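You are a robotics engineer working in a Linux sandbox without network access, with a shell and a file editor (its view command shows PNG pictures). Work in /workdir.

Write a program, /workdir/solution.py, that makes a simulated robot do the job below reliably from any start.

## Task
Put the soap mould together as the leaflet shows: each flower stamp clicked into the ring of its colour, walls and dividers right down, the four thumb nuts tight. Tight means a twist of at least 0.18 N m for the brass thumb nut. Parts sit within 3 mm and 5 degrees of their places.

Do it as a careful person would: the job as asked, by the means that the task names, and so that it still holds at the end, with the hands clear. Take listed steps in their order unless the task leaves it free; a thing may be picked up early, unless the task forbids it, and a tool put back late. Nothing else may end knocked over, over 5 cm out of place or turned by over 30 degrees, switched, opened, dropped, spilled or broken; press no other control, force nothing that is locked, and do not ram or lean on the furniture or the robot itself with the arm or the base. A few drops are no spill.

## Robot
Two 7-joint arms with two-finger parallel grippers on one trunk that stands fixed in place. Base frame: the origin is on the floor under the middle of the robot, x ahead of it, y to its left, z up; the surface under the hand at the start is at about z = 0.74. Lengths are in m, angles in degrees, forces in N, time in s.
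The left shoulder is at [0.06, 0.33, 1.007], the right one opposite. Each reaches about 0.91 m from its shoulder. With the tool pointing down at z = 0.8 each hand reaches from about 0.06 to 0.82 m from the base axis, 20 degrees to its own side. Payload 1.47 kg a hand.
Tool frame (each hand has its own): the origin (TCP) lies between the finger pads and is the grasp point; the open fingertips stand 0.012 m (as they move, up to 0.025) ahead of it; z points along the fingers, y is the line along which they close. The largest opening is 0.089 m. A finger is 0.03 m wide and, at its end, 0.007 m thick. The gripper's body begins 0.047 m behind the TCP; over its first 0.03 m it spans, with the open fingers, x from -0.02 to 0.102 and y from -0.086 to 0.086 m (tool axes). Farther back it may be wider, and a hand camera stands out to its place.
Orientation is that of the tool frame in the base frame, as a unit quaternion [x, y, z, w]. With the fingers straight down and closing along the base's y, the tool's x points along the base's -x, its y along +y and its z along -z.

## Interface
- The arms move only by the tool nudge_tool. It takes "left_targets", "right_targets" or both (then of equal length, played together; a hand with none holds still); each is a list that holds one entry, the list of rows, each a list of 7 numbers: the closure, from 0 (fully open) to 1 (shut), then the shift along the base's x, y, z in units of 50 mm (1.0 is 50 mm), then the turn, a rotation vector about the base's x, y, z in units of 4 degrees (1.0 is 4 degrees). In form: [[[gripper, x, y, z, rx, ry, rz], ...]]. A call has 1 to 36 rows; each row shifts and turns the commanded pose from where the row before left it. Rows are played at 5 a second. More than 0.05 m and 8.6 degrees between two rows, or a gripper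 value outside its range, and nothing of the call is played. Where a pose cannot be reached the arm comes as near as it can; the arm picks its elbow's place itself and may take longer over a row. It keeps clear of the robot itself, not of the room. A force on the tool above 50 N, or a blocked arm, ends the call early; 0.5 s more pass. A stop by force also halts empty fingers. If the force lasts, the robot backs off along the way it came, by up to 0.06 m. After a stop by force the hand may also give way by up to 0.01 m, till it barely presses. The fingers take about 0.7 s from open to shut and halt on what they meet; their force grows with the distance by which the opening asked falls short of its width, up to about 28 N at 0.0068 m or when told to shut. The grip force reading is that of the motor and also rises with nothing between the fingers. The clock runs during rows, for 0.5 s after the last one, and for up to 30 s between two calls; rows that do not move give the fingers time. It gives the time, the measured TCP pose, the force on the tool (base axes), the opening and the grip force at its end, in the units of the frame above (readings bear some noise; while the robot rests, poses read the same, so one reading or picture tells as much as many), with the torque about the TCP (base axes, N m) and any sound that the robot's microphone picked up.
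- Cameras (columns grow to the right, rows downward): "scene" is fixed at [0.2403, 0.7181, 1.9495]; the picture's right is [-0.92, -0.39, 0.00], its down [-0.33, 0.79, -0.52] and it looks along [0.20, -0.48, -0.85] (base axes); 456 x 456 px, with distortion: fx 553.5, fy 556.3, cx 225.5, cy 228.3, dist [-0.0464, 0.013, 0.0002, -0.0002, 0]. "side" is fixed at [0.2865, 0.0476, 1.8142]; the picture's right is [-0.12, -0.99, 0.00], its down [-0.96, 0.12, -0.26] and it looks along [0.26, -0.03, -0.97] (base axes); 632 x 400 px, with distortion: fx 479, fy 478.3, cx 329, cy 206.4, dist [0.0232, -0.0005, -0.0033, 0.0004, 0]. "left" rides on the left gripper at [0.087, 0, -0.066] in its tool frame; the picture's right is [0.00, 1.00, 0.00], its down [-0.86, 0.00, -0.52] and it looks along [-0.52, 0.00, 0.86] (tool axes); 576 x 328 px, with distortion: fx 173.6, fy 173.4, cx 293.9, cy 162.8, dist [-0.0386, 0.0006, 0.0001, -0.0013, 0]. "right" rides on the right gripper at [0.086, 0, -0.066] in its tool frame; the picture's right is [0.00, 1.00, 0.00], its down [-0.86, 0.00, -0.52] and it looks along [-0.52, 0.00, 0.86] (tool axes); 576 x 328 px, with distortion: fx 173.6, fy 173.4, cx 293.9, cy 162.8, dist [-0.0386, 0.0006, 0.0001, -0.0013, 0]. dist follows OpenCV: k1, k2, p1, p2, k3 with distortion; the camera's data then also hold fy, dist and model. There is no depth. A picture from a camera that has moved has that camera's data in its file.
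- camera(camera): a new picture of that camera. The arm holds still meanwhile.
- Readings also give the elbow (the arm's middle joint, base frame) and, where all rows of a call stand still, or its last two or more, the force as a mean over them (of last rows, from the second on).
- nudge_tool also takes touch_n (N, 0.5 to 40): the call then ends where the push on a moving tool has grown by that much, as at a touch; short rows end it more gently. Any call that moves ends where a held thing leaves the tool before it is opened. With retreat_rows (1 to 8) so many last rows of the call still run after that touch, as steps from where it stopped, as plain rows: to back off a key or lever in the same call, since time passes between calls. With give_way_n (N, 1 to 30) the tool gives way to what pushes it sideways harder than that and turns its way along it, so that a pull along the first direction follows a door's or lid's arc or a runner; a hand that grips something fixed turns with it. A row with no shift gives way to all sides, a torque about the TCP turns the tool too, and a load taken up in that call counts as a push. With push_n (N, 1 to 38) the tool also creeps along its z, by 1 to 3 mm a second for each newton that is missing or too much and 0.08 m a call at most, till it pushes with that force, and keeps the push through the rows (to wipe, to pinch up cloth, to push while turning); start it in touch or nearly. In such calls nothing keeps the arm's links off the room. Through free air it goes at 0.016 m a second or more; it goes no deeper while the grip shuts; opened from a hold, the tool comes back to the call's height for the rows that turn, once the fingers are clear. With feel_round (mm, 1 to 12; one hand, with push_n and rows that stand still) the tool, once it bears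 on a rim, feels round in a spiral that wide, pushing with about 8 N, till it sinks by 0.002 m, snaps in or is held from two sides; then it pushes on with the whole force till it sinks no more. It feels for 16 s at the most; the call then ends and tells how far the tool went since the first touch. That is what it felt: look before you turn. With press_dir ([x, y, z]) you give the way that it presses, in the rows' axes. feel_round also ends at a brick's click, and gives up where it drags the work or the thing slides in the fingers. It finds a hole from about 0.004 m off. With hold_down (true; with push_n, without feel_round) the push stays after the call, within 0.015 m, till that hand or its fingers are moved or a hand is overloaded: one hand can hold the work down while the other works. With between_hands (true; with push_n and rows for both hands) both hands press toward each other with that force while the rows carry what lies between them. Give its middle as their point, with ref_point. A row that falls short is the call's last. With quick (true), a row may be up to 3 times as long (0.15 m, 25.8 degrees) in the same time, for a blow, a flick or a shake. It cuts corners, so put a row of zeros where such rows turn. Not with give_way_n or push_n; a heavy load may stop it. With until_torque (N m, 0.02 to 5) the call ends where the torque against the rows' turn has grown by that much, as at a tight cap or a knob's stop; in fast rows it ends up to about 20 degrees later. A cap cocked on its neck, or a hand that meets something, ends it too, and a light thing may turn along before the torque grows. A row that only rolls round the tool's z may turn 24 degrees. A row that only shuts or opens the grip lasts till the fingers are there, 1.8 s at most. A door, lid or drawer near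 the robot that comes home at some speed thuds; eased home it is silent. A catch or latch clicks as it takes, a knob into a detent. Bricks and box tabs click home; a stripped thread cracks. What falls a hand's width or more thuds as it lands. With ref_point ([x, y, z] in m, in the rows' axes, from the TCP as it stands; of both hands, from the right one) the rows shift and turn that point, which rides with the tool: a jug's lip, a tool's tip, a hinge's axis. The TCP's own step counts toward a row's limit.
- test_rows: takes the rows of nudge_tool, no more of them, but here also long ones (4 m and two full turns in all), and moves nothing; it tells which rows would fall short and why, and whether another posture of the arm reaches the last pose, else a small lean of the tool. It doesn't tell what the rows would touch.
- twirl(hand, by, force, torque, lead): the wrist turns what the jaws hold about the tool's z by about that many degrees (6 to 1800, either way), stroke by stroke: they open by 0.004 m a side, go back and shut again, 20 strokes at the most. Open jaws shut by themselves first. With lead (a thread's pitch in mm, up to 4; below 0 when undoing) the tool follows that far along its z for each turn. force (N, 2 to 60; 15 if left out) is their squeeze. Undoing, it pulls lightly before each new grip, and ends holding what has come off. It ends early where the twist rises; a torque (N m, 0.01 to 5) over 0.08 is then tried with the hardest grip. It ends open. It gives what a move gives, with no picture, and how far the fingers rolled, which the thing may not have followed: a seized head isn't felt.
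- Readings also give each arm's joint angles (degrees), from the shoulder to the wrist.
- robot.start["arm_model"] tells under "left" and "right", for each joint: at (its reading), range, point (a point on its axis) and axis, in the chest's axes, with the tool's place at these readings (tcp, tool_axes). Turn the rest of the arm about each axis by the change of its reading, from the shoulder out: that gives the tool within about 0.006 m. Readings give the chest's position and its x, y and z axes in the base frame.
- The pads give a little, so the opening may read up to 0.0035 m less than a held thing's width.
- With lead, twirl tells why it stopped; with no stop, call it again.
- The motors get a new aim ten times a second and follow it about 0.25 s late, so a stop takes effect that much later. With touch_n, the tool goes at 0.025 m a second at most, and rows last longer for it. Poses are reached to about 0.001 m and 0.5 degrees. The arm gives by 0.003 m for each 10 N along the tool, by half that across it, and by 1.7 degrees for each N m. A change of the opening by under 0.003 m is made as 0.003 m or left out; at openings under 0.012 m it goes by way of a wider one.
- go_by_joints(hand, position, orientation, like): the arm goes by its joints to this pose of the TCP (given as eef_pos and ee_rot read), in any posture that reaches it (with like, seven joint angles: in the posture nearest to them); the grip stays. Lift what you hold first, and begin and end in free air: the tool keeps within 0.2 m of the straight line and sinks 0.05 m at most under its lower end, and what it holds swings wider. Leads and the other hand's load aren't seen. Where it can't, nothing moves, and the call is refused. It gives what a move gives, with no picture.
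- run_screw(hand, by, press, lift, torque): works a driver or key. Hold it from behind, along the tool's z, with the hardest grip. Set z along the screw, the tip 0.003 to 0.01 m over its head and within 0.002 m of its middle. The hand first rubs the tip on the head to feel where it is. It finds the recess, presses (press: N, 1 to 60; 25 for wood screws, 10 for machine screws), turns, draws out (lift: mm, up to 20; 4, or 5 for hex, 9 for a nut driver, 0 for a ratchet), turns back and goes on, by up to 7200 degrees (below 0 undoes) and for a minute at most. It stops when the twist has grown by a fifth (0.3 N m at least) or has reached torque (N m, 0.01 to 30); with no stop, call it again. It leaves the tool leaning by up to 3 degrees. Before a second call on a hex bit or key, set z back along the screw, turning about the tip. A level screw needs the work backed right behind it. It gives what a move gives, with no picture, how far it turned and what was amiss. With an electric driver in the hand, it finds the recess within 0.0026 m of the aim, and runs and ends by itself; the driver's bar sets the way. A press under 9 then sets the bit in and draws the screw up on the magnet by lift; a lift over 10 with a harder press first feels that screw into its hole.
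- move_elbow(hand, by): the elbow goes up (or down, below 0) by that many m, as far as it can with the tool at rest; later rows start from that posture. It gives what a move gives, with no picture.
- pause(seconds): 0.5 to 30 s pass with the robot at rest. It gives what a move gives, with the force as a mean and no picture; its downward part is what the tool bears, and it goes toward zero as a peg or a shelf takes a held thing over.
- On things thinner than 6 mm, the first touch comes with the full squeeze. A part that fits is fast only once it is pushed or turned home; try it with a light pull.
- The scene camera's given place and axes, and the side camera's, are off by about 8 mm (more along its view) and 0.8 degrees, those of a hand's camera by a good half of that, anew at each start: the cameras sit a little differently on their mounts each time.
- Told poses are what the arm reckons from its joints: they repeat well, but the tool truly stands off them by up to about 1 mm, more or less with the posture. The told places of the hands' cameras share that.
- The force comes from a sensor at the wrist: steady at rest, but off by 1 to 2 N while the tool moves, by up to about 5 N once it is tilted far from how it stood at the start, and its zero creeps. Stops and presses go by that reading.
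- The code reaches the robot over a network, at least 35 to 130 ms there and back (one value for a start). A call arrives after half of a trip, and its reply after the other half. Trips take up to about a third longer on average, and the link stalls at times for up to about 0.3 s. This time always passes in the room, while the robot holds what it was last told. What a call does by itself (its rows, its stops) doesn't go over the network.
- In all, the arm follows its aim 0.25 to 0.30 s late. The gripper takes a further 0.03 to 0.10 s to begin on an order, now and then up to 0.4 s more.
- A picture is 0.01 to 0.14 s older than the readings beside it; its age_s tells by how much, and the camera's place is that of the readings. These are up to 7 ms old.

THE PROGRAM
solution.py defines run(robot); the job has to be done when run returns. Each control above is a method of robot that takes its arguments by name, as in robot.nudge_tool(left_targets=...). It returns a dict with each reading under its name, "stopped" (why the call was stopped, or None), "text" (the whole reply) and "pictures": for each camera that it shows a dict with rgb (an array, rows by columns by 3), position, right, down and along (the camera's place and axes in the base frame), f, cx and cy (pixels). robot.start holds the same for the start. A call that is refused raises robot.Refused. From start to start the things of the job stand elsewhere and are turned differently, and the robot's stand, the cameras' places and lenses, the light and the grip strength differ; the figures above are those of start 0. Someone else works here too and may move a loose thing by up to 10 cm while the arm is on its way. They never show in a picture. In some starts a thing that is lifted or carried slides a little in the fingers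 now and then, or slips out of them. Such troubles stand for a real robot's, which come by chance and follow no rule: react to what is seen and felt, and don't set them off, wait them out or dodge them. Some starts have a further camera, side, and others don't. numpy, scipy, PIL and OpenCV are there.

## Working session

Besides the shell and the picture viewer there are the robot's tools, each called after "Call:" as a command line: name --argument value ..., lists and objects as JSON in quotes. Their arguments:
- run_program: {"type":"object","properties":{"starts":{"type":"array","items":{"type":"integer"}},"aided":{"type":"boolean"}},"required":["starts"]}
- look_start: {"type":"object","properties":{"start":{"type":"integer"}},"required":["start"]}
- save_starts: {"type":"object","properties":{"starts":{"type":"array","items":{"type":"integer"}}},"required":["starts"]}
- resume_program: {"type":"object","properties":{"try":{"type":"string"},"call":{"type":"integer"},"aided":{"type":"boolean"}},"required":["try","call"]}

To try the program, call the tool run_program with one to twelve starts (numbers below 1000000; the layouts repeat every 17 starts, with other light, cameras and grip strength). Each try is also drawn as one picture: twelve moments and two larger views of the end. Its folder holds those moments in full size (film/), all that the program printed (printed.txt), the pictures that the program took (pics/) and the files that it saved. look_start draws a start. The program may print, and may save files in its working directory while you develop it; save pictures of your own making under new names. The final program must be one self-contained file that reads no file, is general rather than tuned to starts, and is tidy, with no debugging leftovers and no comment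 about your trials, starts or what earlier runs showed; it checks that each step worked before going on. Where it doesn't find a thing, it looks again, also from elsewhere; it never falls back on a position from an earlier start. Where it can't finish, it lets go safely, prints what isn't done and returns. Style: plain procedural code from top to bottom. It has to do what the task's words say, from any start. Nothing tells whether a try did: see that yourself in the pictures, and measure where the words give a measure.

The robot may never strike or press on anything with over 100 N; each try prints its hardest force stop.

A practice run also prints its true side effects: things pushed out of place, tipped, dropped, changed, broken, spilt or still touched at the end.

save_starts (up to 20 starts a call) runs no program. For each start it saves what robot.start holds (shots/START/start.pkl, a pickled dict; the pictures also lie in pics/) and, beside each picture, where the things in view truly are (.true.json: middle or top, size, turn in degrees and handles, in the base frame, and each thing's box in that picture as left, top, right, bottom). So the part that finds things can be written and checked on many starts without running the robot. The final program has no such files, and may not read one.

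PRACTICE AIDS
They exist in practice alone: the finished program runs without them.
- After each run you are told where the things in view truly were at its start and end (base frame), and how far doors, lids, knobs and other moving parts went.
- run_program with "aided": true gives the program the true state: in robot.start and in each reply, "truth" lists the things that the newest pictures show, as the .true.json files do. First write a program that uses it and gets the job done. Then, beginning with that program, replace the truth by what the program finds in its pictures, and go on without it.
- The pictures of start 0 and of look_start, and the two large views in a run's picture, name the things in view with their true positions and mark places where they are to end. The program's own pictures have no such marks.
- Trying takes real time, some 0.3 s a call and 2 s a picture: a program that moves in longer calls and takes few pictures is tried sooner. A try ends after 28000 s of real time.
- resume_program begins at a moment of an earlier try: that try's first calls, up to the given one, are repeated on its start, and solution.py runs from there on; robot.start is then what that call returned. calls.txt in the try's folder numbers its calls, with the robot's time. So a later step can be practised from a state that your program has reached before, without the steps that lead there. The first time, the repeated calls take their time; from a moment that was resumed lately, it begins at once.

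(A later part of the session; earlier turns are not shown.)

View /workdir/dev/v.png

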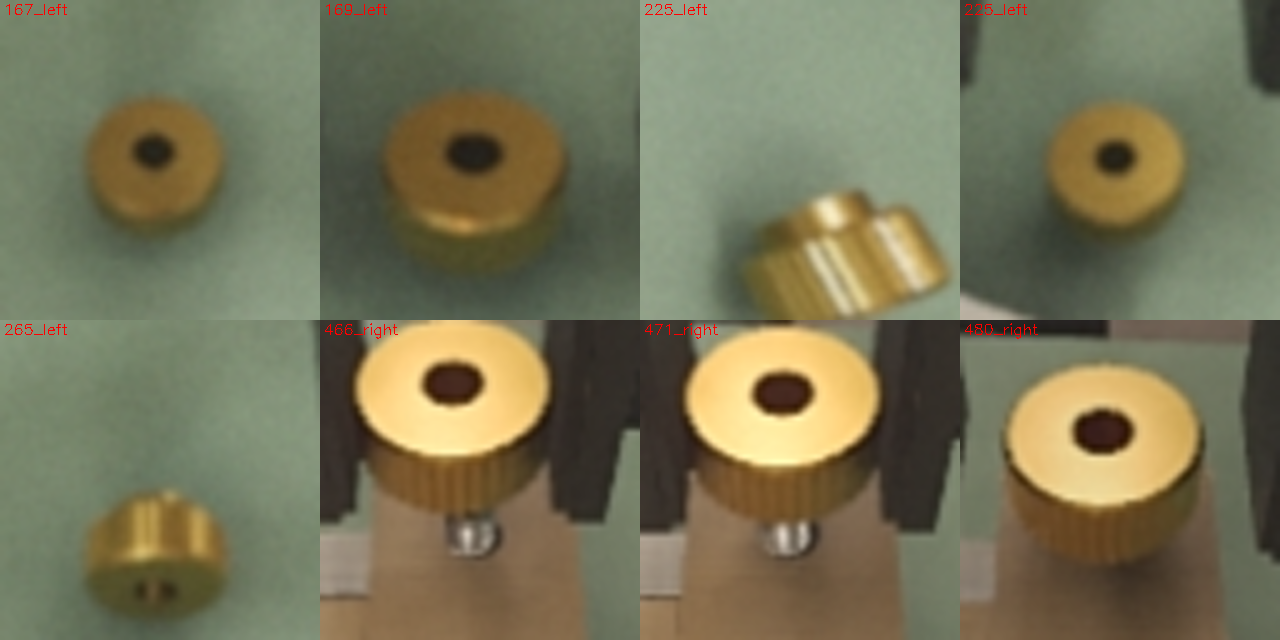

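```bash
cd /workdir && ls . src dev runs && wc -l src/*.py && cat src/00_head.py src/10_shapes.py
```

```text
.:
__pycache__
dev
pics
runs
shots
solution.py
src
start0

dev:
build.sh
cam.py
colstat.py
core.py
crop.py
geom.pkl
geom.py
h2.py
h_dev.py
kin.py
lib.py
log.py
mont.py
ortho.py
stat1.py
t1.py
t2.py
t3.py
t4.py
t5.py
t6.py
t_f2.py
t_f3.py
t_find.py
t_lay.py
t_maps.py
t_plan.py
t_sim.py
t_survey.py
v.png

runs:
002_start1
003_start0
004_start0
005_start0
006_start0
007_start12
008_start17
008_start18
008_start19
008_start20
008_start21
008_start22
008_start23
008_start24
008_start25
009_start11
010_start11
011_start11
012_start11
013_start11
014_start11
015_start11
016_start11
017_start26
017_start27
017_start30
017_start31
017_start32
017_start33
018_start34
018_start36
018_start39
018_start50

src:
00_head.py
10_shapes.py
20_edges.py
30_find.py
35_plan.py
40_motion.py
50_job.py
  105 src/00_head.py
  136 src/10_shapes.py
  174 src/20_edges.py
  179 src/30_find.py
  151 src/35_plan.py
  145 src/40_motion.py
  326 src/50_job.py
 1216 total
"""Assembles the soap mould: stamps, side walls, end walls, dividers, clamp bars, thumb nuts.

Things are found by their colour in the hands' pictures and then measured by fitting their edges.
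Poses are 4 x 4 matrices in the base frame; lengths are in m and angles in degrees.
"""
from itertools import product

import cv2
import numpy as np
from numpy.linalg import inv, norm
from scipy.optimize import linear_sum_assignment
from scipy.spatial import cKDTree
from scipy.spatial.transform import Rotation

TABLE = 0.74
SHOULDER = {"left": np.array([0.06, 0.33, 1.007]), "right": np.array([0.06, -0.33, 1.007])}
SIDE = {"left": 1, "right": -1}
OTHER = {"left": "right", "right": "left"}
WIDEST = 0.089
REACH, EASY_REACH = 0.645, 0.64  # from the shoulder to the wrist's middle: at the most, and for work
CLEAR_Z = 0.848  # above this, nothing on the table is in the way
TURN_X = 0.58  # up to here the hands can turn without nearing the leaflet
HOVER = 0.05  # from this far above a part the hand looks at it before going down
TABLE_VIEWS = [(0.54, 0.42, 1.02, 270), (0.56, 0.13, 1.02, 270), (0.6, 0.12, 1.0, 180), (0.66, 0.38, 1.0, 180),
               (0.5, 0.36, 1.0, 150)]
BOARD_VIEWS = [(0.9, 90), (0.93, 20), (0.93, 170), (0.9, 250)]

# The kit: heights, and places in the frame of the board's top.
BOARD, WALL, BAR, STAMP, NUT, STUD, RACK = 0.02, 0.045, 0.012, 0.0112, 0.0163, 0.066, 0.008
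STUD_X, STUD_Y = 0.108, 0.0875
STUDS = [(x, y) for x in (-STUD_X, STUD_X) for y in (-STUD_Y, STUD_Y)]
RINGS = [(x, y) for x in (-0.055, 0, 0.055) for y in (-0.04, 0.04)]

# Colours as red and blue against green (logarithms), less the table's.
TINTS = {"table": (0, 0), "white": (0.15, 0.07), "yellow": (0.3, -0.4), "brown": (0.41, -0.13), "pale": (0.26, -0.1),
         "blue": (-0.08, 0.27), "orange": (0.48, -0.5), "purple": (0.41, 0.52), "green": (-0.24, -0.29)}
CELL, MAP_CORNER = 0.002, (0.15, -0.8)

# For each kind: its length and width on the table's map, the heights at which its colour shows,
# its width between the fingers, where the tool takes it, and from how far above its place it is guided.
KINDS = {kind: dict(zip(("length", "width", "heights", "thick", "grip", "entry"), row)) for kind, row in {
    "board": (0.26, 0.21, [0.76], 0.062, (0, 0, 0.022), 0),
    "stamp": (0.034, 0.034, [0.743, 0.75], 0.034, (0, 0, 0.0265), 0.008),
    "side wall": (0.244, 0.016, [0.747, 0.783], 0.018, (0, 0, 0.047), STUD),
    "end wall": (0.166, 0.012, [0.745, 0.783], 0.012, (0, 0, 0.047), WALL),
    "long divider": (0.171, 0.005, [0.762, 0.79], 0.003, (0, 0, 0.05), WALL),
    "cross divider": (0.166, 0.005, [0.762, 0.79], 0.003, (-0.025, 0, 0.05), WALL),
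    "bar": (0.205, 0.04, [0.75], 0.044, (0, 0.005, 0.026), STUD - WALL),
    "nut": (0.025, 0.025, [0.746, 0.754], 0.026, (0, 0, 0.029), STUD - WALL - BAR)}.items()}
ROUND, ONE_WAY, DIVIDERS = ("stamp", "nut"), ("side wall", "end wall", "bar"), ("long divider", "cross divider")
KIT = [("side wall", "white", 2), ("end wall", "blue", 2), ("bar", "pale", 2), ("cross divider", "yellow", 3),
       ("stamp", "orange", 2), ("stamp", "purple", 2), ("stamp", "green", 2), ("nut", "yellow orange", 4)]
STEPS = ("stamp", "side wall", "end wall", "long divider", "cross divider", "bar", "nut")

state = {}


class Trouble(Exception):
    """A step did not work."""


# ---------------------------------------------------------------- poses

def pose(x=0.0, y=0.0, z=0.0, yaw=0.0):
    c, s = np.cos(np.radians(yaw)), np.sin(np.radians(yaw))
    return np.array([[c, -s, 0, x], [s, c, 0, y], [0, 0, 1, z], [0, 0, 0, 1.0]])


def twist(v):
    """The pose of a shift and a rotation vector (radians)."""
    T = np.eye(4)
    T[:3, :3] = Rotation.from_rotvec(v[3:]).as_matrix()
    T[:3, 3] = v[:3]
    return T


def untwist(T):
    return np.r_[T[:3, 3], Rotation.from_matrix(T[:3, :3]).as_rotvec()]


def apply(T, points):
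    return np.asarray(points) @ T[:3, :3].T + T[:3, 3]


def wrap(angle):
    return (angle + 180) % 360 - 180


def yaw_of(T):
    return np.degrees(np.arctan2(-T[0, 1], T[1, 1]))


def raised(T, by):
    return pose(z=by) @ T


def at_height(T, z):
    return raised(T, z - T[2, 3])


def tool_pose(x, y, z, yaw, lean=0.0):
    """The tool pointing down with its camera looking along yaw; lean tips the fingers that way."""
    return pose(x, y, z, yaw) @ twist([0, 0, 0, 0, np.pi - np.radians(lean), 0])


# ---------------------------------------------------------------- the shapes of the parts
# An edge point is a row: place (3), direction (3), look (0 a step, 1 a dark line, -1 a bright one), the edge's number.

def line(a, b, bright=False):
    a, b = np.array(a, float), np.array(b, float)
    length = norm(b - a)
    count = int(np.clip(length / 0.0033, 2, 60))
    margin = min(0.0015 / length, 0.35)
    along = np.linspace(margin, 1 - margin, count)[:, None]
    return np.c_[a + (b - a) * along, np.tile((b - a) / length, (count, 1)), np.zeros(count) - bright]


def circle(x, y, z, radius, count, printed=False):
    t = np.arange(count) * 2 * np.pi / count
    return np.c_[x + radius * np.cos(t), y + radius * np.sin(t), z + 0 * t,
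                 -np.sin(t), np.cos(t), 0 * t, printed + 0 * t]


def prism(corners, low, high, upright=False):
    place = (lambda p, h: (p[0], h, p[1])) if upright else (lambda p, h: (p[0], p[1], h))
    return [line(place(p, g), place(q, h)) for a, b in zip(corners, corners[1:] + corners[:1])
            for p, g, q, h in ((a, low, b, low), (a, high, b, high), (a, low, a, high))]


def notched(length, width, cuts):
    """A rectangle (half sizes) with cuts (place, half width, depth) in its upper side: corners, solid tiles."""
    corners = [(-length, -width), (length, -width), (length, width)]
    for x, w, d in cuts[::-1]:
        corners += [(x + w, width), (x + w, width - d), (x - w, width - d), (x - w, width)]
    ends = [-length] + [v for x, w, d in cuts for v in (x - w, x + w)] + [length]
    tiles = [(a, -width, b, width) for a, b in zip(ends[::2], ends[1::2])]
    return corners + [(-length, width)], tiles + [(-length, -width, length, width - d) for _, _, d in cuts[:1]]


def shape(edges, boxes=(), posts=()):
    """Edges to look for; boxes (two corners) and posts (x, y, radius, height) that hide what is behind."""
    return {"edges": np.vstack([np.c_[e, np.full(len(e), i)] for i, e in enumerate(edges)]),
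            "boxes": np.reshape(boxes, (-1, 6)), "posts": np.reshape(posts, (-1, 4))}


def wall_shape(length, width, cuts, holes=()):
    corners, tiles = notched(length, width, cuts)
    return shape(prism(corners, 0, WALL) + [circle(x, 0, WALL, 0.0045, 16) for x in holes],
                 [(a, b, 0, c, d, WALL) for a, b, c, d in tiles])


def divider_shape(length, notches, up):
    corners, tiles = notched(length, WALL / 2, [(x, 0.002, 0.023) for x in notches])
    return shape(prism([(x, WALL / 2 + up * z) for x, z in corners], -0.0015, 0.0015, upright=True)
                 + [line((-length, 0, WALL), (length, 0, WALL), bright=True)],
                 [(a, -0.0015, WALL / 2 + min(up * b, up * d), c, 0.0015, WALL / 2 + max(up * b, up * d))
                  for a, b, c, d in tiles])


def bar_shape():
    half = [(0.1025, -0.017), (0.1025, 0.017), (0.076, 0.017), (0.076, 0.027)]
    return shape(prism(half + [(-x, y) for x, y in half[::-1]], 0, BAR)
                 + [circle(x, 0, BAR, 0.0045, 16) for x in (-STUD_Y, STUD_Y)],
                 [(-0.1025, -0.017, 0, 0.1025, 0.017, BAR), (-0.076, 0, 0, 0.076, 0.027, BAR)])


def board_shape():
    sheet = notched(0.081, 0.079, [])[0]
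    return shape(prism(notched(0.1297, 0.1047, [])[0], -0.02, -0.001)
                 + [line((*a, 0), (*b, 0)) for a, b in zip(sheet, sheet[1:] + sheet[:1])]
                 + [circle(x, y, 0, 0.0189, 32, printed=True) for x, y in RINGS],
                 [(-0.1297, -0.1047, -0.02, 0.1297, 0.1047, -0.001)], [(x, y, 0.004, STUD) for x, y in STUDS])


def make_shapes():
    return {
        "board": board_shape(),
        "side wall": wall_shape(0.122, 0.009, [(-0.087, 0.0065, 0.005), (-0.0275, 0.002, 0.005),
                                               (0.0275, 0.002, 0.005), (0.087, 0.0065, 0.005)], (-STUD_X, STUD_X)),
        "end wall": wall_shape(0.083, 0.006, [(0, 0.002, 0.005)]),
        "long divider": divider_shape(0.0855, (-0.0275, 0.0275), 1),
        "cross divider": divider_shape(0.083, (0,), -1),
        "bar": bar_shape(),
        "stamp": shape([circle(0, 0, z, 0.017, 40) for z in (0, STAMP)], posts=[(0, 0, 0.017, STAMP)]),
        "nut": shape([circle(0, 0, NUT, 0.0125, 32), circle(0, 0, NUT, 0.0042, 16)], posts=[(0, 0, 0.0125, NUT)]),
        "rack": shape([line((0, 0, 0), (0.01, 0, 0))], [(-0.07, -0.078, 0, 0.07, 0.078, 0.018)]),
    }


def outline(body):
    return apply(body["pose"], state["shapes"][body["kind"]]["edges"][::3, :3])


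def gap(points, bodies):
    """The least distance from the points to the bodies."""
    least = 1.0
    for body in bodies:
        form, p = state["shapes"][body["kind"]], apply(inv(body["pose"]), points)
        outside = np.maximum(np.maximum(form["boxes"][:, None, :3] - p, p - form["boxes"][:, None, 3:]), 0)
        least = min(least, norm(outside, axis=2).min(initial=1))
        for x, y, radius, height in form["posts"]:
            outside = np.maximum([np.hypot(p[:, 0] - x, p[:, 1] - y) - radius, np.maximum(-p[:, 2], p[:, 2] - height)], 0)
            least = min(least, norm(outside, axis=0).min())
    return least


def others(body, near=None, within=0.3):
    """The other bodies round this one, or round the pose near."""
    near = body["pose"] if near is None else near
    return [b for b in state["bodies"] if b is not body and norm((b["pose"] - near)[:2, 3]) < within]


def loose():
    """The parts that are still to be fitted."""
    return [b for b in state["bodies"] if b["kind"] not in ("board", "rack") and "place" not in b]


def mould():
    """The board and the parts that are fitted to it."""
    return [state["board"]] + [b for b in state["bodies"] if "place" in b]


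def set_mould(T):
    motion = T @ inv(state["board"]["pose"])
    for body in mould():
        body["pose"] = motion @ body["pose"]


def fingertip(opening):
    """How far ahead of the tool's origin the fingers end."""
    return np.interp(opening, [0, 0.018, 0.034, 0.045, 0.06, 0.089], [0.025, 0.0255, 0.025, 0.0237, 0.021, 0.0125])


def gripper_points(opening):
    """Points on the fingers, on the gripper's body and on its camera, in the tool's frame."""
    fingers = [(x, side * (opening / 2 + out * (0.007 + 0.3 * up)), fingertip(opening) - up) for side in (-1, 1)
               for up in (0, 0.015, 0.03, 0.045) for out in (0, 1) for x in (-0.015, -0.005, 0.005, 0.015)]
    body = [(x, y, -0.047) for x in (-0.02, 0, 0.02) for y in np.linspace(-0.086, 0.086, 11)]
    return np.array(fingers + body + [(x, y, -0.047) for x in (0.05, 0.075, 0.102) for y in (-0.015, 0, 0.015)])
```

```bash
cd /workdir && cat src/20_edges.py src/30_find.py
```

```text
# ---------------------------------------------------------------- measuring by edges

def make_shot(hand, picture):
    told = np.eye(4)
    told[:3, :3] = Rotation.from_matrix(np.array([picture[k] for k in ("right", "down", "along")]).T).as_matrix()
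    told[:3, 3] = picture["position"]
    image = np.asarray(picture["rgb"], np.float32)
    smooth = cv2.GaussianBlur(image, (0, 0), 1)
    dark = ((smooth.max(2) < 80) & (np.ptp(smooth, axis=2) < 22)).astype(np.uint8)
    dark[:185] = 0
    regions = cv2.connectedComponents(cv2.morphologyEx(dark, cv2.MORPH_OPEN, np.ones((5, 5), np.uint8)))[1]
    gripper = np.isin(regions, regions[275:]) & (regions > 0)
    gripper[296:] = True
    gripper = cv2.dilate(gripper.astype(np.uint8), np.ones((9, 9), np.uint8))
    return {"hand": hand, "image": image, "clear": gripper == 0, "told": told, "dist": picture["dist"],
            "f": np.array([picture["f"], picture["fy"]]), "c": np.array([picture["cx"], picture["cy"]])}


def eye(shot):
    return shot["told"] @ state["mount"][shot["hand"]]


def pixels(shot, points):
    """Where points, given in the camera's frame, lie in the picture."""
    x, y = (points[:, :2] / np.maximum(points[:, 2:], 1e-4)).T
    k1, k2, p1, p2, k3 = shot["dist"]
    r = np.minimum(x * x + y * y, 6)
    gain = 1 + r * (k1 + r * (k2 + r * k3))
    return np.c_[x * gain + 2 * p1 * x * y + p2 * (r + 2 * x * x),
                 y * gain + 2 * p2 * x * y + p1 * (r + 2 * y * y)] * shot["f"] + shot["c"]


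def project(shot, points):
    return pixels(shot, apply(inv(eye(shot)), points))


def hidden(points, origin, bodies):
    """Which of the points the bodies hide from origin."""
    out = np.zeros(len(points), bool)
    for body in bodies:
        form, back = state["shapes"][body["kind"]], inv(body["pose"])
        a = apply(back, origin)
        d = apply(back, points) - a
        d[np.abs(d) < 1e-9] = 1e-9
        t0, t1 = (form["boxes"][:, None, :3] + 1e-4 - a) / d, (form["boxes"][:, None, 3:] - 1e-4 - a) / d
        low, high = np.minimum(t0, t1).max(2), np.maximum(t0, t1).min(2)
        out |= ((low < high) & (low < 1) & (high > 0)).any(0)
        for x, y, radius, height in form["posts"]:
            e = a[:2] - (x, y)
            square, dot = (d[:, :2] ** 2).sum(1), d[:, :2] @ e
            root = np.sqrt(np.maximum(dot ** 2 - square * (e @ e - (radius - 1e-4) ** 2), 0))
            t0, t1 = (1e-4 - a[2]) / d[:, 2], (height - 1e-4 - a[2]) / d[:, 2]
            low = np.maximum((-dot - root) / square, np.minimum(t0, t1))
            high = np.minimum((-dot + root) / square, np.maximum(t0, t1))
            out |= (low < high) & (low < 1) & (high > 0)
    return out


def in_picture(shot, uv):
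    inside = (uv > 3).all(1) & (uv < np.array(shot["clear"].shape[::-1]) - 4).all(1)
    inside[inside] = shot["clear"][tuple(np.rint(uv[inside]).astype(int).T[::-1])]
    return inside


def visible_edges(shot, body):
    """The body's edge points that show and have no edge close beside them, with their pixels and normals."""
    form, camera = state["shapes"][body["kind"]], eye(shot)
    origin = apply(inv(body["pose"]), camera[:3, 3])
    edges = [form["edges"]]
    for x, y, radius, height in form["posts"]:
        toward = np.arctan2(origin[1] - y, origin[0] - x)
        spread = np.arccos(radius / max(radius, np.hypot(origin[0] - x, origin[1] - y)))
        for angle in (toward - spread, toward + spread):
            foot = (x + radius * np.cos(angle), y + radius * np.sin(angle))
            rim = line((*foot, 0), (*foot, height))
            edges.append(np.c_[rim, np.full(len(rim), -len(edges))])
    edges = np.vstack(edges)
    T = inv(camera) @ body["pose"]
    points = apply(T, edges[:, :3])
    uv = pixels(shot, points)
    along = pixels(shot, points + 1e-4 * edges[:, 3:6] @ T[:3, :3].T) - uv
    length = norm(along, axis=1) + 1e-9
    normal = np.c_[-along[:, 1], along[:, 0]] / length[:, None]
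    far_enough = points[:, 2] > np.where(edges[:, 6] < 0, 0.16, 0.02)  # from nearer, a bright line has two edges
    i = np.flatnonzero(in_picture(shot, uv) & far_enough & (length * points[:, 2] > 2e-5 * shot["f"][0]))
    i = i[~hidden(apply(body["pose"], edges[i, :3]), camera[:3, 3], others(body, within=0.25) + [body])]
    if len(i) > 1:
        a, b = i[cKDTree(uv[i]).query_pairs(7, output_type="ndarray").T]
        apart = np.abs(((uv[b] - uv[a]) * normal[a]).sum(1))
        rivals = (edges[a, 7] != edges[b, 7]) & (edges[a, 6] >= 0) & (edges[b, 6] >= 0)
        close = rivals & (np.abs((normal[a] * normal[b]).sum(1)) > 0.9) & (0.3 < apart) & (apart < 3)
        i = np.setdiff1d(i, np.r_[a[close], b[close]])
    return edges[i], uv[i], normal[i]


def seek_edges(shot, edges, uv, normal, reach):
    """How far along its normal the picture's edge lies from each point (px), and how strong it is."""
    steps = np.arange(-reach - 2.5, reach + 2.6, 0.5)
    profile = 0
    for aside in (-0.8, 0, 0.8):
        q = ((uv + aside * normal[:, ::-1] * (1, -1))[:, None] + steps[:, None] * normal[:, None]).astype(np.float32)
        profile = profile + cv2.remap(shot["image"], q[..., 0], q[..., 1], cv2.INTER_CUBIC,
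                                      borderMode=cv2.BORDER_REPLICATE) / 3
    top = profile.max((1, 2), keepdims=True) + 1
    p = (np.maximum(profile, 0) / top) ** 2.1 * top / 1.45  # blur is symmetric only in linear light
    step = norm(p[:, 6:-2] + p[:, 5:-3] - p[:, 3:-5] - p[:, 2:-6], axis=2) / 3
    stripe = np.maximum(edges[:, 6:7] * (p[:, 8:] + p[:, :-8] - p[:, 3:-5] - p[:, 5:-3]).sum(2), 0) / 5
    strength, steps = np.where(edges[:, 6:7] != 0, stripe, step), steps[5:-5]
    middle = strength[:, 1:-1]
    score = middle * ((middle >= strength[:, :-2]) & (middle > strength[:, 2:])) * np.exp(-(steps / reach) ** 2)
    rows, best = np.arange(len(uv)), score.argmax(1)
    a, b, c = (strength[rows, best + k] for k in range(3))
    return steps[best] + 0.25 * (a - c) / np.minimum(a - 2 * b + c, -1e-6), np.where(score[rows, best] > 0, b, 0)


def agreement(shots, body):
    """The share of the body's visible edge points that the pictures confirm, and the number of these points."""
    good = total = 0
    for shot in shots:
        edges, uv, normal = visible_edges(shot, body)
        if len(uv):
            offset, strength = seek_edges(shot, edges, uv, normal, 2)
            good, total = good + ((np.abs(offset) < 0.8) & (strength > 5)).sum(), total + len(uv)
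    return good / max(total, 1), total


def fit(shots, groups, reaches, mounts=()):
    """Moves the groups till their edges match the pictures.

    A group is (bodies that move as one, a frame, how far off they may be: mm and degrees about that frame's axes).
    The cameras' mounts of the hands in mounts are fitted along with them.
    """
    frames = [frame for _, frame, _ in groups]
    spread = np.ravel([s for _, _, s in groups] + [(5, 5, 5, 0.6, 0.6, 0.6)] * len(mounts))
    spread = spread * np.tile([1e-3] * 3 + [np.pi / 180] * 3, len(spread) // 6)
    moved = np.zeros(len(spread))
    for reach in reaches:
        found = []
        for shot in shots:
            for g, (bodies, _, _) in enumerate(groups):
                for body in bodies:
                    edges, uv, normal = visible_edges(shot, body)
                    if len(uv):
                        offset, strength = seek_edges(shot, edges, uv, normal, reach)
                        k = strength > 5
                        found.append((shot, g, apply(inv(frames[g]) @ body["pose"], edges[k, :3]),
                                      (uv + normal * offset[:, None])[k], normal[k],
                                      np.hypot(0.15, 3 / strength[k]) * max(1, reach / 2)))
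        for _ in range(4):
            matrix, pull = np.diag(spread ** -2), -moved / spread ** 2
            for shot, g, local, seen, normal, sigma in found:
                T = inv(eye(shot)) @ frames[g]
                points = apply(T, local)
                uv = pixels(shot, points)
                error = ((seen - uv) * normal).sum(1)
                slope = np.stack([((pixels(shot, points + d) - uv) * normal).sum(1) / 1e-5 for d in np.eye(3) * 1e-5], 1)
                J, columns = np.c_[slope @ T[:3, :3], np.cross(local, slope @ T[:3, :3])], 6 * g + np.arange(6)
                if shot["hand"] in mounts:
                    J = np.c_[J, -slope, -np.cross(points, slope)]
                    columns = np.r_[columns, 6 * (len(groups) + mounts.index(shot["hand"])) + np.arange(6)]
                weight = 1 / (3 * sigma ** 2 + 1.33 * error ** 2)
                matrix[np.ix_(columns, columns)] += J.T @ (J * weight[:, None])
                pull[columns] += J.T @ (weight * error)
            change = np.linalg.solve(matrix, pull)
            moved += change
            for g, (bodies, _, _) in enumerate(groups):
                motion = frames[g] @ twist(change[6 * g:6 * g + 6]) @ inv(frames[g])
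                frames[g] = motion @ frames[g]
                for body in bodies:
                    body["pose"] = motion @ body["pose"]
            for m, hand in enumerate(mounts, len(groups)):
                state["mount"][hand] = state["mount"][hand] @ twist(change[6 * m:6 * m + 6])


# ---------------------------------------------------------------- finding things by colour

def tint(rgb):
    """Red and blue against green, in logarithms."""
    level = np.log(rgb + 4)
    return level[..., ::2] - level[..., 1:2]


def learn_table_tint(hand, shots):
    """The table's colour is what this camera's colours are judged against."""
    x, y = np.mgrid[0.4:0.8:0.005, -0.5:0.5:0.005].reshape(2, -1)
    samples = []
    for shot in shots:
        uv = project(shot, np.c_[x, y, TABLE + 0 * x])
        column, row = np.rint(uv[in_picture(shot, uv)]).astype(int).T
        samples.append(tint(shot["image"][row, column]))
    samples = np.vstack(samples)
    counts, reds, blues = np.histogram2d(*samples.T, bins=60, range=[(-0.6, 0.6)] * 2)
    i, j = np.unravel_index(cv2.GaussianBlur(counts, (0, 0), 1).argmax(), counts.shape)
    state["table tint"][hand] = np.median(samples[norm(samples - (reds[i] + 0.01, blues[j] + 0.01), axis=1) < 0.06], 0)


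def colour_map(shot, colour):
    if "colours" not in shot:
        tints = tint(cv2.GaussianBlur(shot["image"], (0, 0), 0.6)) - state["table tint"][shot["hand"]]
        distance = np.stack([norm(tints - centre, axis=2) for centre in TINTS.values()])
        shot["colours"] = np.where(distance.min(0) < 0.25, distance.argmin(0), -1)
    return np.isin(shot["colours"], [list(TINTS).index(name) for name in colour.split()]).astype(np.float32)


def footprints(shots, colour, heights):
    """A map of the table: how surely something of that colour stands at each cell and spans these heights."""
    x, y = np.meshgrid(MAP_CORNER[0] + 5 * CELL * (np.arange(90) + 0.4), MAP_CORNER[1] + 5 * CELL * (np.arange(160) + 0.4))
    total, weights = 0, 1e-3
    for shot in shots:
        inside = weight = 1
        for z in heights:
            points = apply(inv(eye(shot)), np.c_[x.ravel(), y.ravel(), np.full(x.size, z)])
            uv, distance = (cv2.resize(v.reshape(*x.shape, -1).astype(np.float32), None, fx=5, fy=5)
                            for v in (pixels(shot, points), norm(points, axis=1)))
            inside = inside * cv2.remap(colour_map(shot, colour), uv, None, cv2.INTER_LINEAR)
            weight = weight * cv2.remap(shot["clear"].astype(np.float32), uv, None, cv2.INTER_LINEAR)
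        weight = weight * (0.3 / np.maximum(distance, 0.2)) ** 4
        total, weights = total + weight * inside, weights + weight
    return np.float32(total / (weights + 0.02))


def candidates(shots, kind, colour, count):
    """The best places for a thing of this kind, as (score, x, y, yaw)."""
    length, width = KINDS[kind]["length"], KINDS[kind]["width"]
    evidence = footprints(shots, colour, KINDS[kind]["heights"])
    size = int(np.hypot(length, width) / 2 / CELL) + 8
    x, y = np.meshgrid(*[np.arange(-size, size + 1) * CELL] * 2)
    best, best_yaw = np.full(evidence.shape, -1.0), np.zeros(evidence.shape)
    for yaw in range(0, 180, 3) if length > width else [0]:
        u, v = np.abs(apply(pose(yaw=-yaw), np.dstack([x, y, 0 * x])).transpose(2, 0, 1)[:2])
        outside = np.maximum(u - length / 2, v - width / 2) if length > width else np.hypot(u, v) - length / 2
        if kind == "board":
            outside = np.maximum(outside, 0.08 - np.maximum(u, v))
        inner, band = outside < 0, (0.004 < outside) & (outside < 0.012)
        score = cv2.filter2D(evidence, -1, np.float32(inner / inner.sum() - band / band.sum()))
        best_yaw[score > best] = yaw
        best = np.maximum(best, score)
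    found = []
    cells = np.dstack(np.meshgrid(np.arange(best.shape[1]), np.arange(best.shape[0]), [0]))
    cells = cells * CELL + (*MAP_CORNER, 0)
    best[np.min([norm((cells - shoulder)[..., :2], axis=2) for shoulder in SHOULDER.values()], 0) > 0.88] = -1
    while len(found) < count and best.max() > 0.2:
        k = np.unravel_index(best.argmax(), best.shape)
        found.append((best[k], *cells[k][:2], best_yaw[k]))
        u, v, _ = np.abs(apply(inv(pose(*cells[k], best_yaw[k])), cells)).transpose(2, 0, 1)
        best[(u < length * 0.7) & (v < width / 2 + 0.016)] = -1
    return found


def measure(shots, body, reaches=(5, 3, 2)):
    """Fits a thing that lies loose, whichever way round it is; tells how well the pictures agree."""
    kind, results = body["kind"], []
    middle = pose(y=KINDS[kind]["grip"][1])
    for start in [body["pose"]] + [body["pose"] @ middle @ pose(yaw=180) @ inv(middle)] * (kind in ONE_WAY):
        body["pose"] = start
        fit(shots, [([body], pose(*start[:3, 3]), (5, 5, 0.3, 0.01, 0.01, 0.01 if kind in ROUND else 3))], reaches)
        results.append((*agreement(shots, body), body["pose"]))
    share, count, body["pose"] = max(results, key=lambda result: result[0])
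    return share if count >= 20 else 0


def nearest(shots, T, count=4):
    """The pictures that show the place T best."""
    shots = [s for s in shots if in_picture(s, project(s, T[None, :3, 3]))[0]]
    return sorted(shots, key=lambda s: norm((s["told"] - T)[:3, 3]))[:count]


def find(shots, kind, colour, count):
    """Adds up to count loose parts of this kind and colour to the bodies: the likeliest by colour and by edges."""
    found, z = [], TABLE + RACK * (kind in DIVIDERS)
    known = [b for b in state["bodies"] if kind not in DIVIDERS or b["kind"] != "rack"]
    for score, x, y, yaw in candidates(shots, kind, colour, count + 8 if count else 0):
        part = {"kind": kind, "colour": colour, "pose": pose(x, y, z, yaw) @ pose(y=-KINDS[kind]["grip"][1])}
        if gap([(x, y, z + 0.005)], known) > 0.004:
            found.append((score + measure(nearest(shots, part["pose"]), part), part))
    found = [part for merit, part in sorted(found, key=lambda pair: -pair[0])[:count] if merit > 1]
    state["bodies"] += found
    return found


def notches_show(shots, divider):
    """How clearly the divider's upper edge is broken where the long one has its notches."""
    x = np.r_[-0.045:-0.0095:0.001, 0.01:0.0455:0.001]
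    top, found = apply(divider["pose"], np.c_[x, 0 * x, WALL + 0 * x]), [0]
    for shot in nearest(shots, divider["pose"]):
        uv = project(shot, top)
        if in_picture(shot, uv).all():
            colours = cv2.remap(shot["image"], np.float32(uv.reshape(2, -1, 2)), None, cv2.INTER_LINEAR)
            odd = norm(colours - np.median(colours, 1, keepdims=True), axis=2)
            found.append(odd[:, 13:23].max(1).min())
    return np.mean(found)


def sort_dividers(shots):
    """Names the long one among the loose dividers, and puts the rack under them if all three are there."""
    dividers = [part for part in loose() if part["kind"] in DIVIDERS]
    if dividers and all(b["kind"] != "long divider" for b in mould()):
        notches = [notches_show(shots, part) for part in dividers]
        if len(dividers) == 3 or max(notches) > 15:
            dividers[int(np.argmax(notches))]["kind"] = "long divider"
    if len(dividers) == 3:
        x, y = np.mean([part["pose"][:2, 3] for part in dividers], 0)
        state["bodies"] = [b for b in state["bodies"] if b["kind"] != "rack"]
        state["bodies"].append({"kind": "rack", "pose": pose(x, y, TABLE, yaw_of(dividers[0]["pose"]))})


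def calibrate(hand, shots):
    """Finds how this hand's camera sits on its mount, from its pictures of the board."""
    results = []
    for shift in np.vstack([np.zeros(3), np.eye(3), -np.eye(3)]) * 0.008:
        state["mount"][hand], board = pose(*shift), dict(state["board"])
        fit(shots, [([board], board["pose"], (10, 10, 0.01, 0.01, 0.01, 3))], (10, 10, 7, 5, 3, 2, 2), [hand])
        results.append((agreement(shots, board)[0], state["mount"][hand], board["pose"]))
        if results[-1][0] > 0.8:
            break
    share, state["mount"][hand], state["board"]["pose"] = max(results, key=lambda result: result[0])
    return share


def ring_colours(shots):
    """The colour of each of the board's rings, from how its line differs from the sheet beside it."""
    differences = []
    for x, y in RINGS:
        samples = []
        for shot in shots:
            points = [apply(state["board"]["pose"], circle(x, y, 0, r, 48)[:, :3]) for r in (0.0189, 0.0235)]
            on, beside = (project(shot, p) for p in points)
            good = in_picture(shot, on) & in_picture(shot, beside) & ~hidden(points[0], eye(shot)[:3, 3], state["bodies"])
            on, beside = (tint(shot["image"][tuple(np.rint(uv[good]).astype(int).T[::-1])]) for uv in (on, beside))
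            samples.append(on - beside)
        differences.append(np.median(np.vstack(samples), 0))
    names = [colour for kind, colour, count in KIT if kind == "stamp" for _ in range(count)]
    directions = np.array([TINTS[name] for name in names]) - TINTS["white"]
    likeness = np.array(differences) @ (directions.T / norm(directions, axis=1))
    return [names[i] for i in linear_sum_assignment(likeness, maximize=True)[1]]


def on_table(points):
    column, row = np.rint((points[:, :2] - MAP_CORNER) / CELL).astype(int).T
    rows, columns = state["table"].shape
    return state["table"][np.clip(row, 0, rows - 1), np.clip(column, 0, columns - 1)].all()


def map_table(shots):
    """Notes where the table is bare or bears one of the kit's parts."""
    table = (footprints(shots, "table", [TABLE]) > 0.4).astype(np.uint8)
    for body in state["bodies"]:
        if body["kind"] not in DIVIDERS + ("rack",):
            cells = np.rint((outline(body)[:, :2] - MAP_CORNER) / CELL).astype(np.int32)
            cv2.fillConvexPoly(table, cv2.convexHull(cells), 1)
    state["table"] = cv2.morphologyEx(table, cv2.MORPH_CLOSE, np.ones((25, 25), np.uint8)) > 0
```

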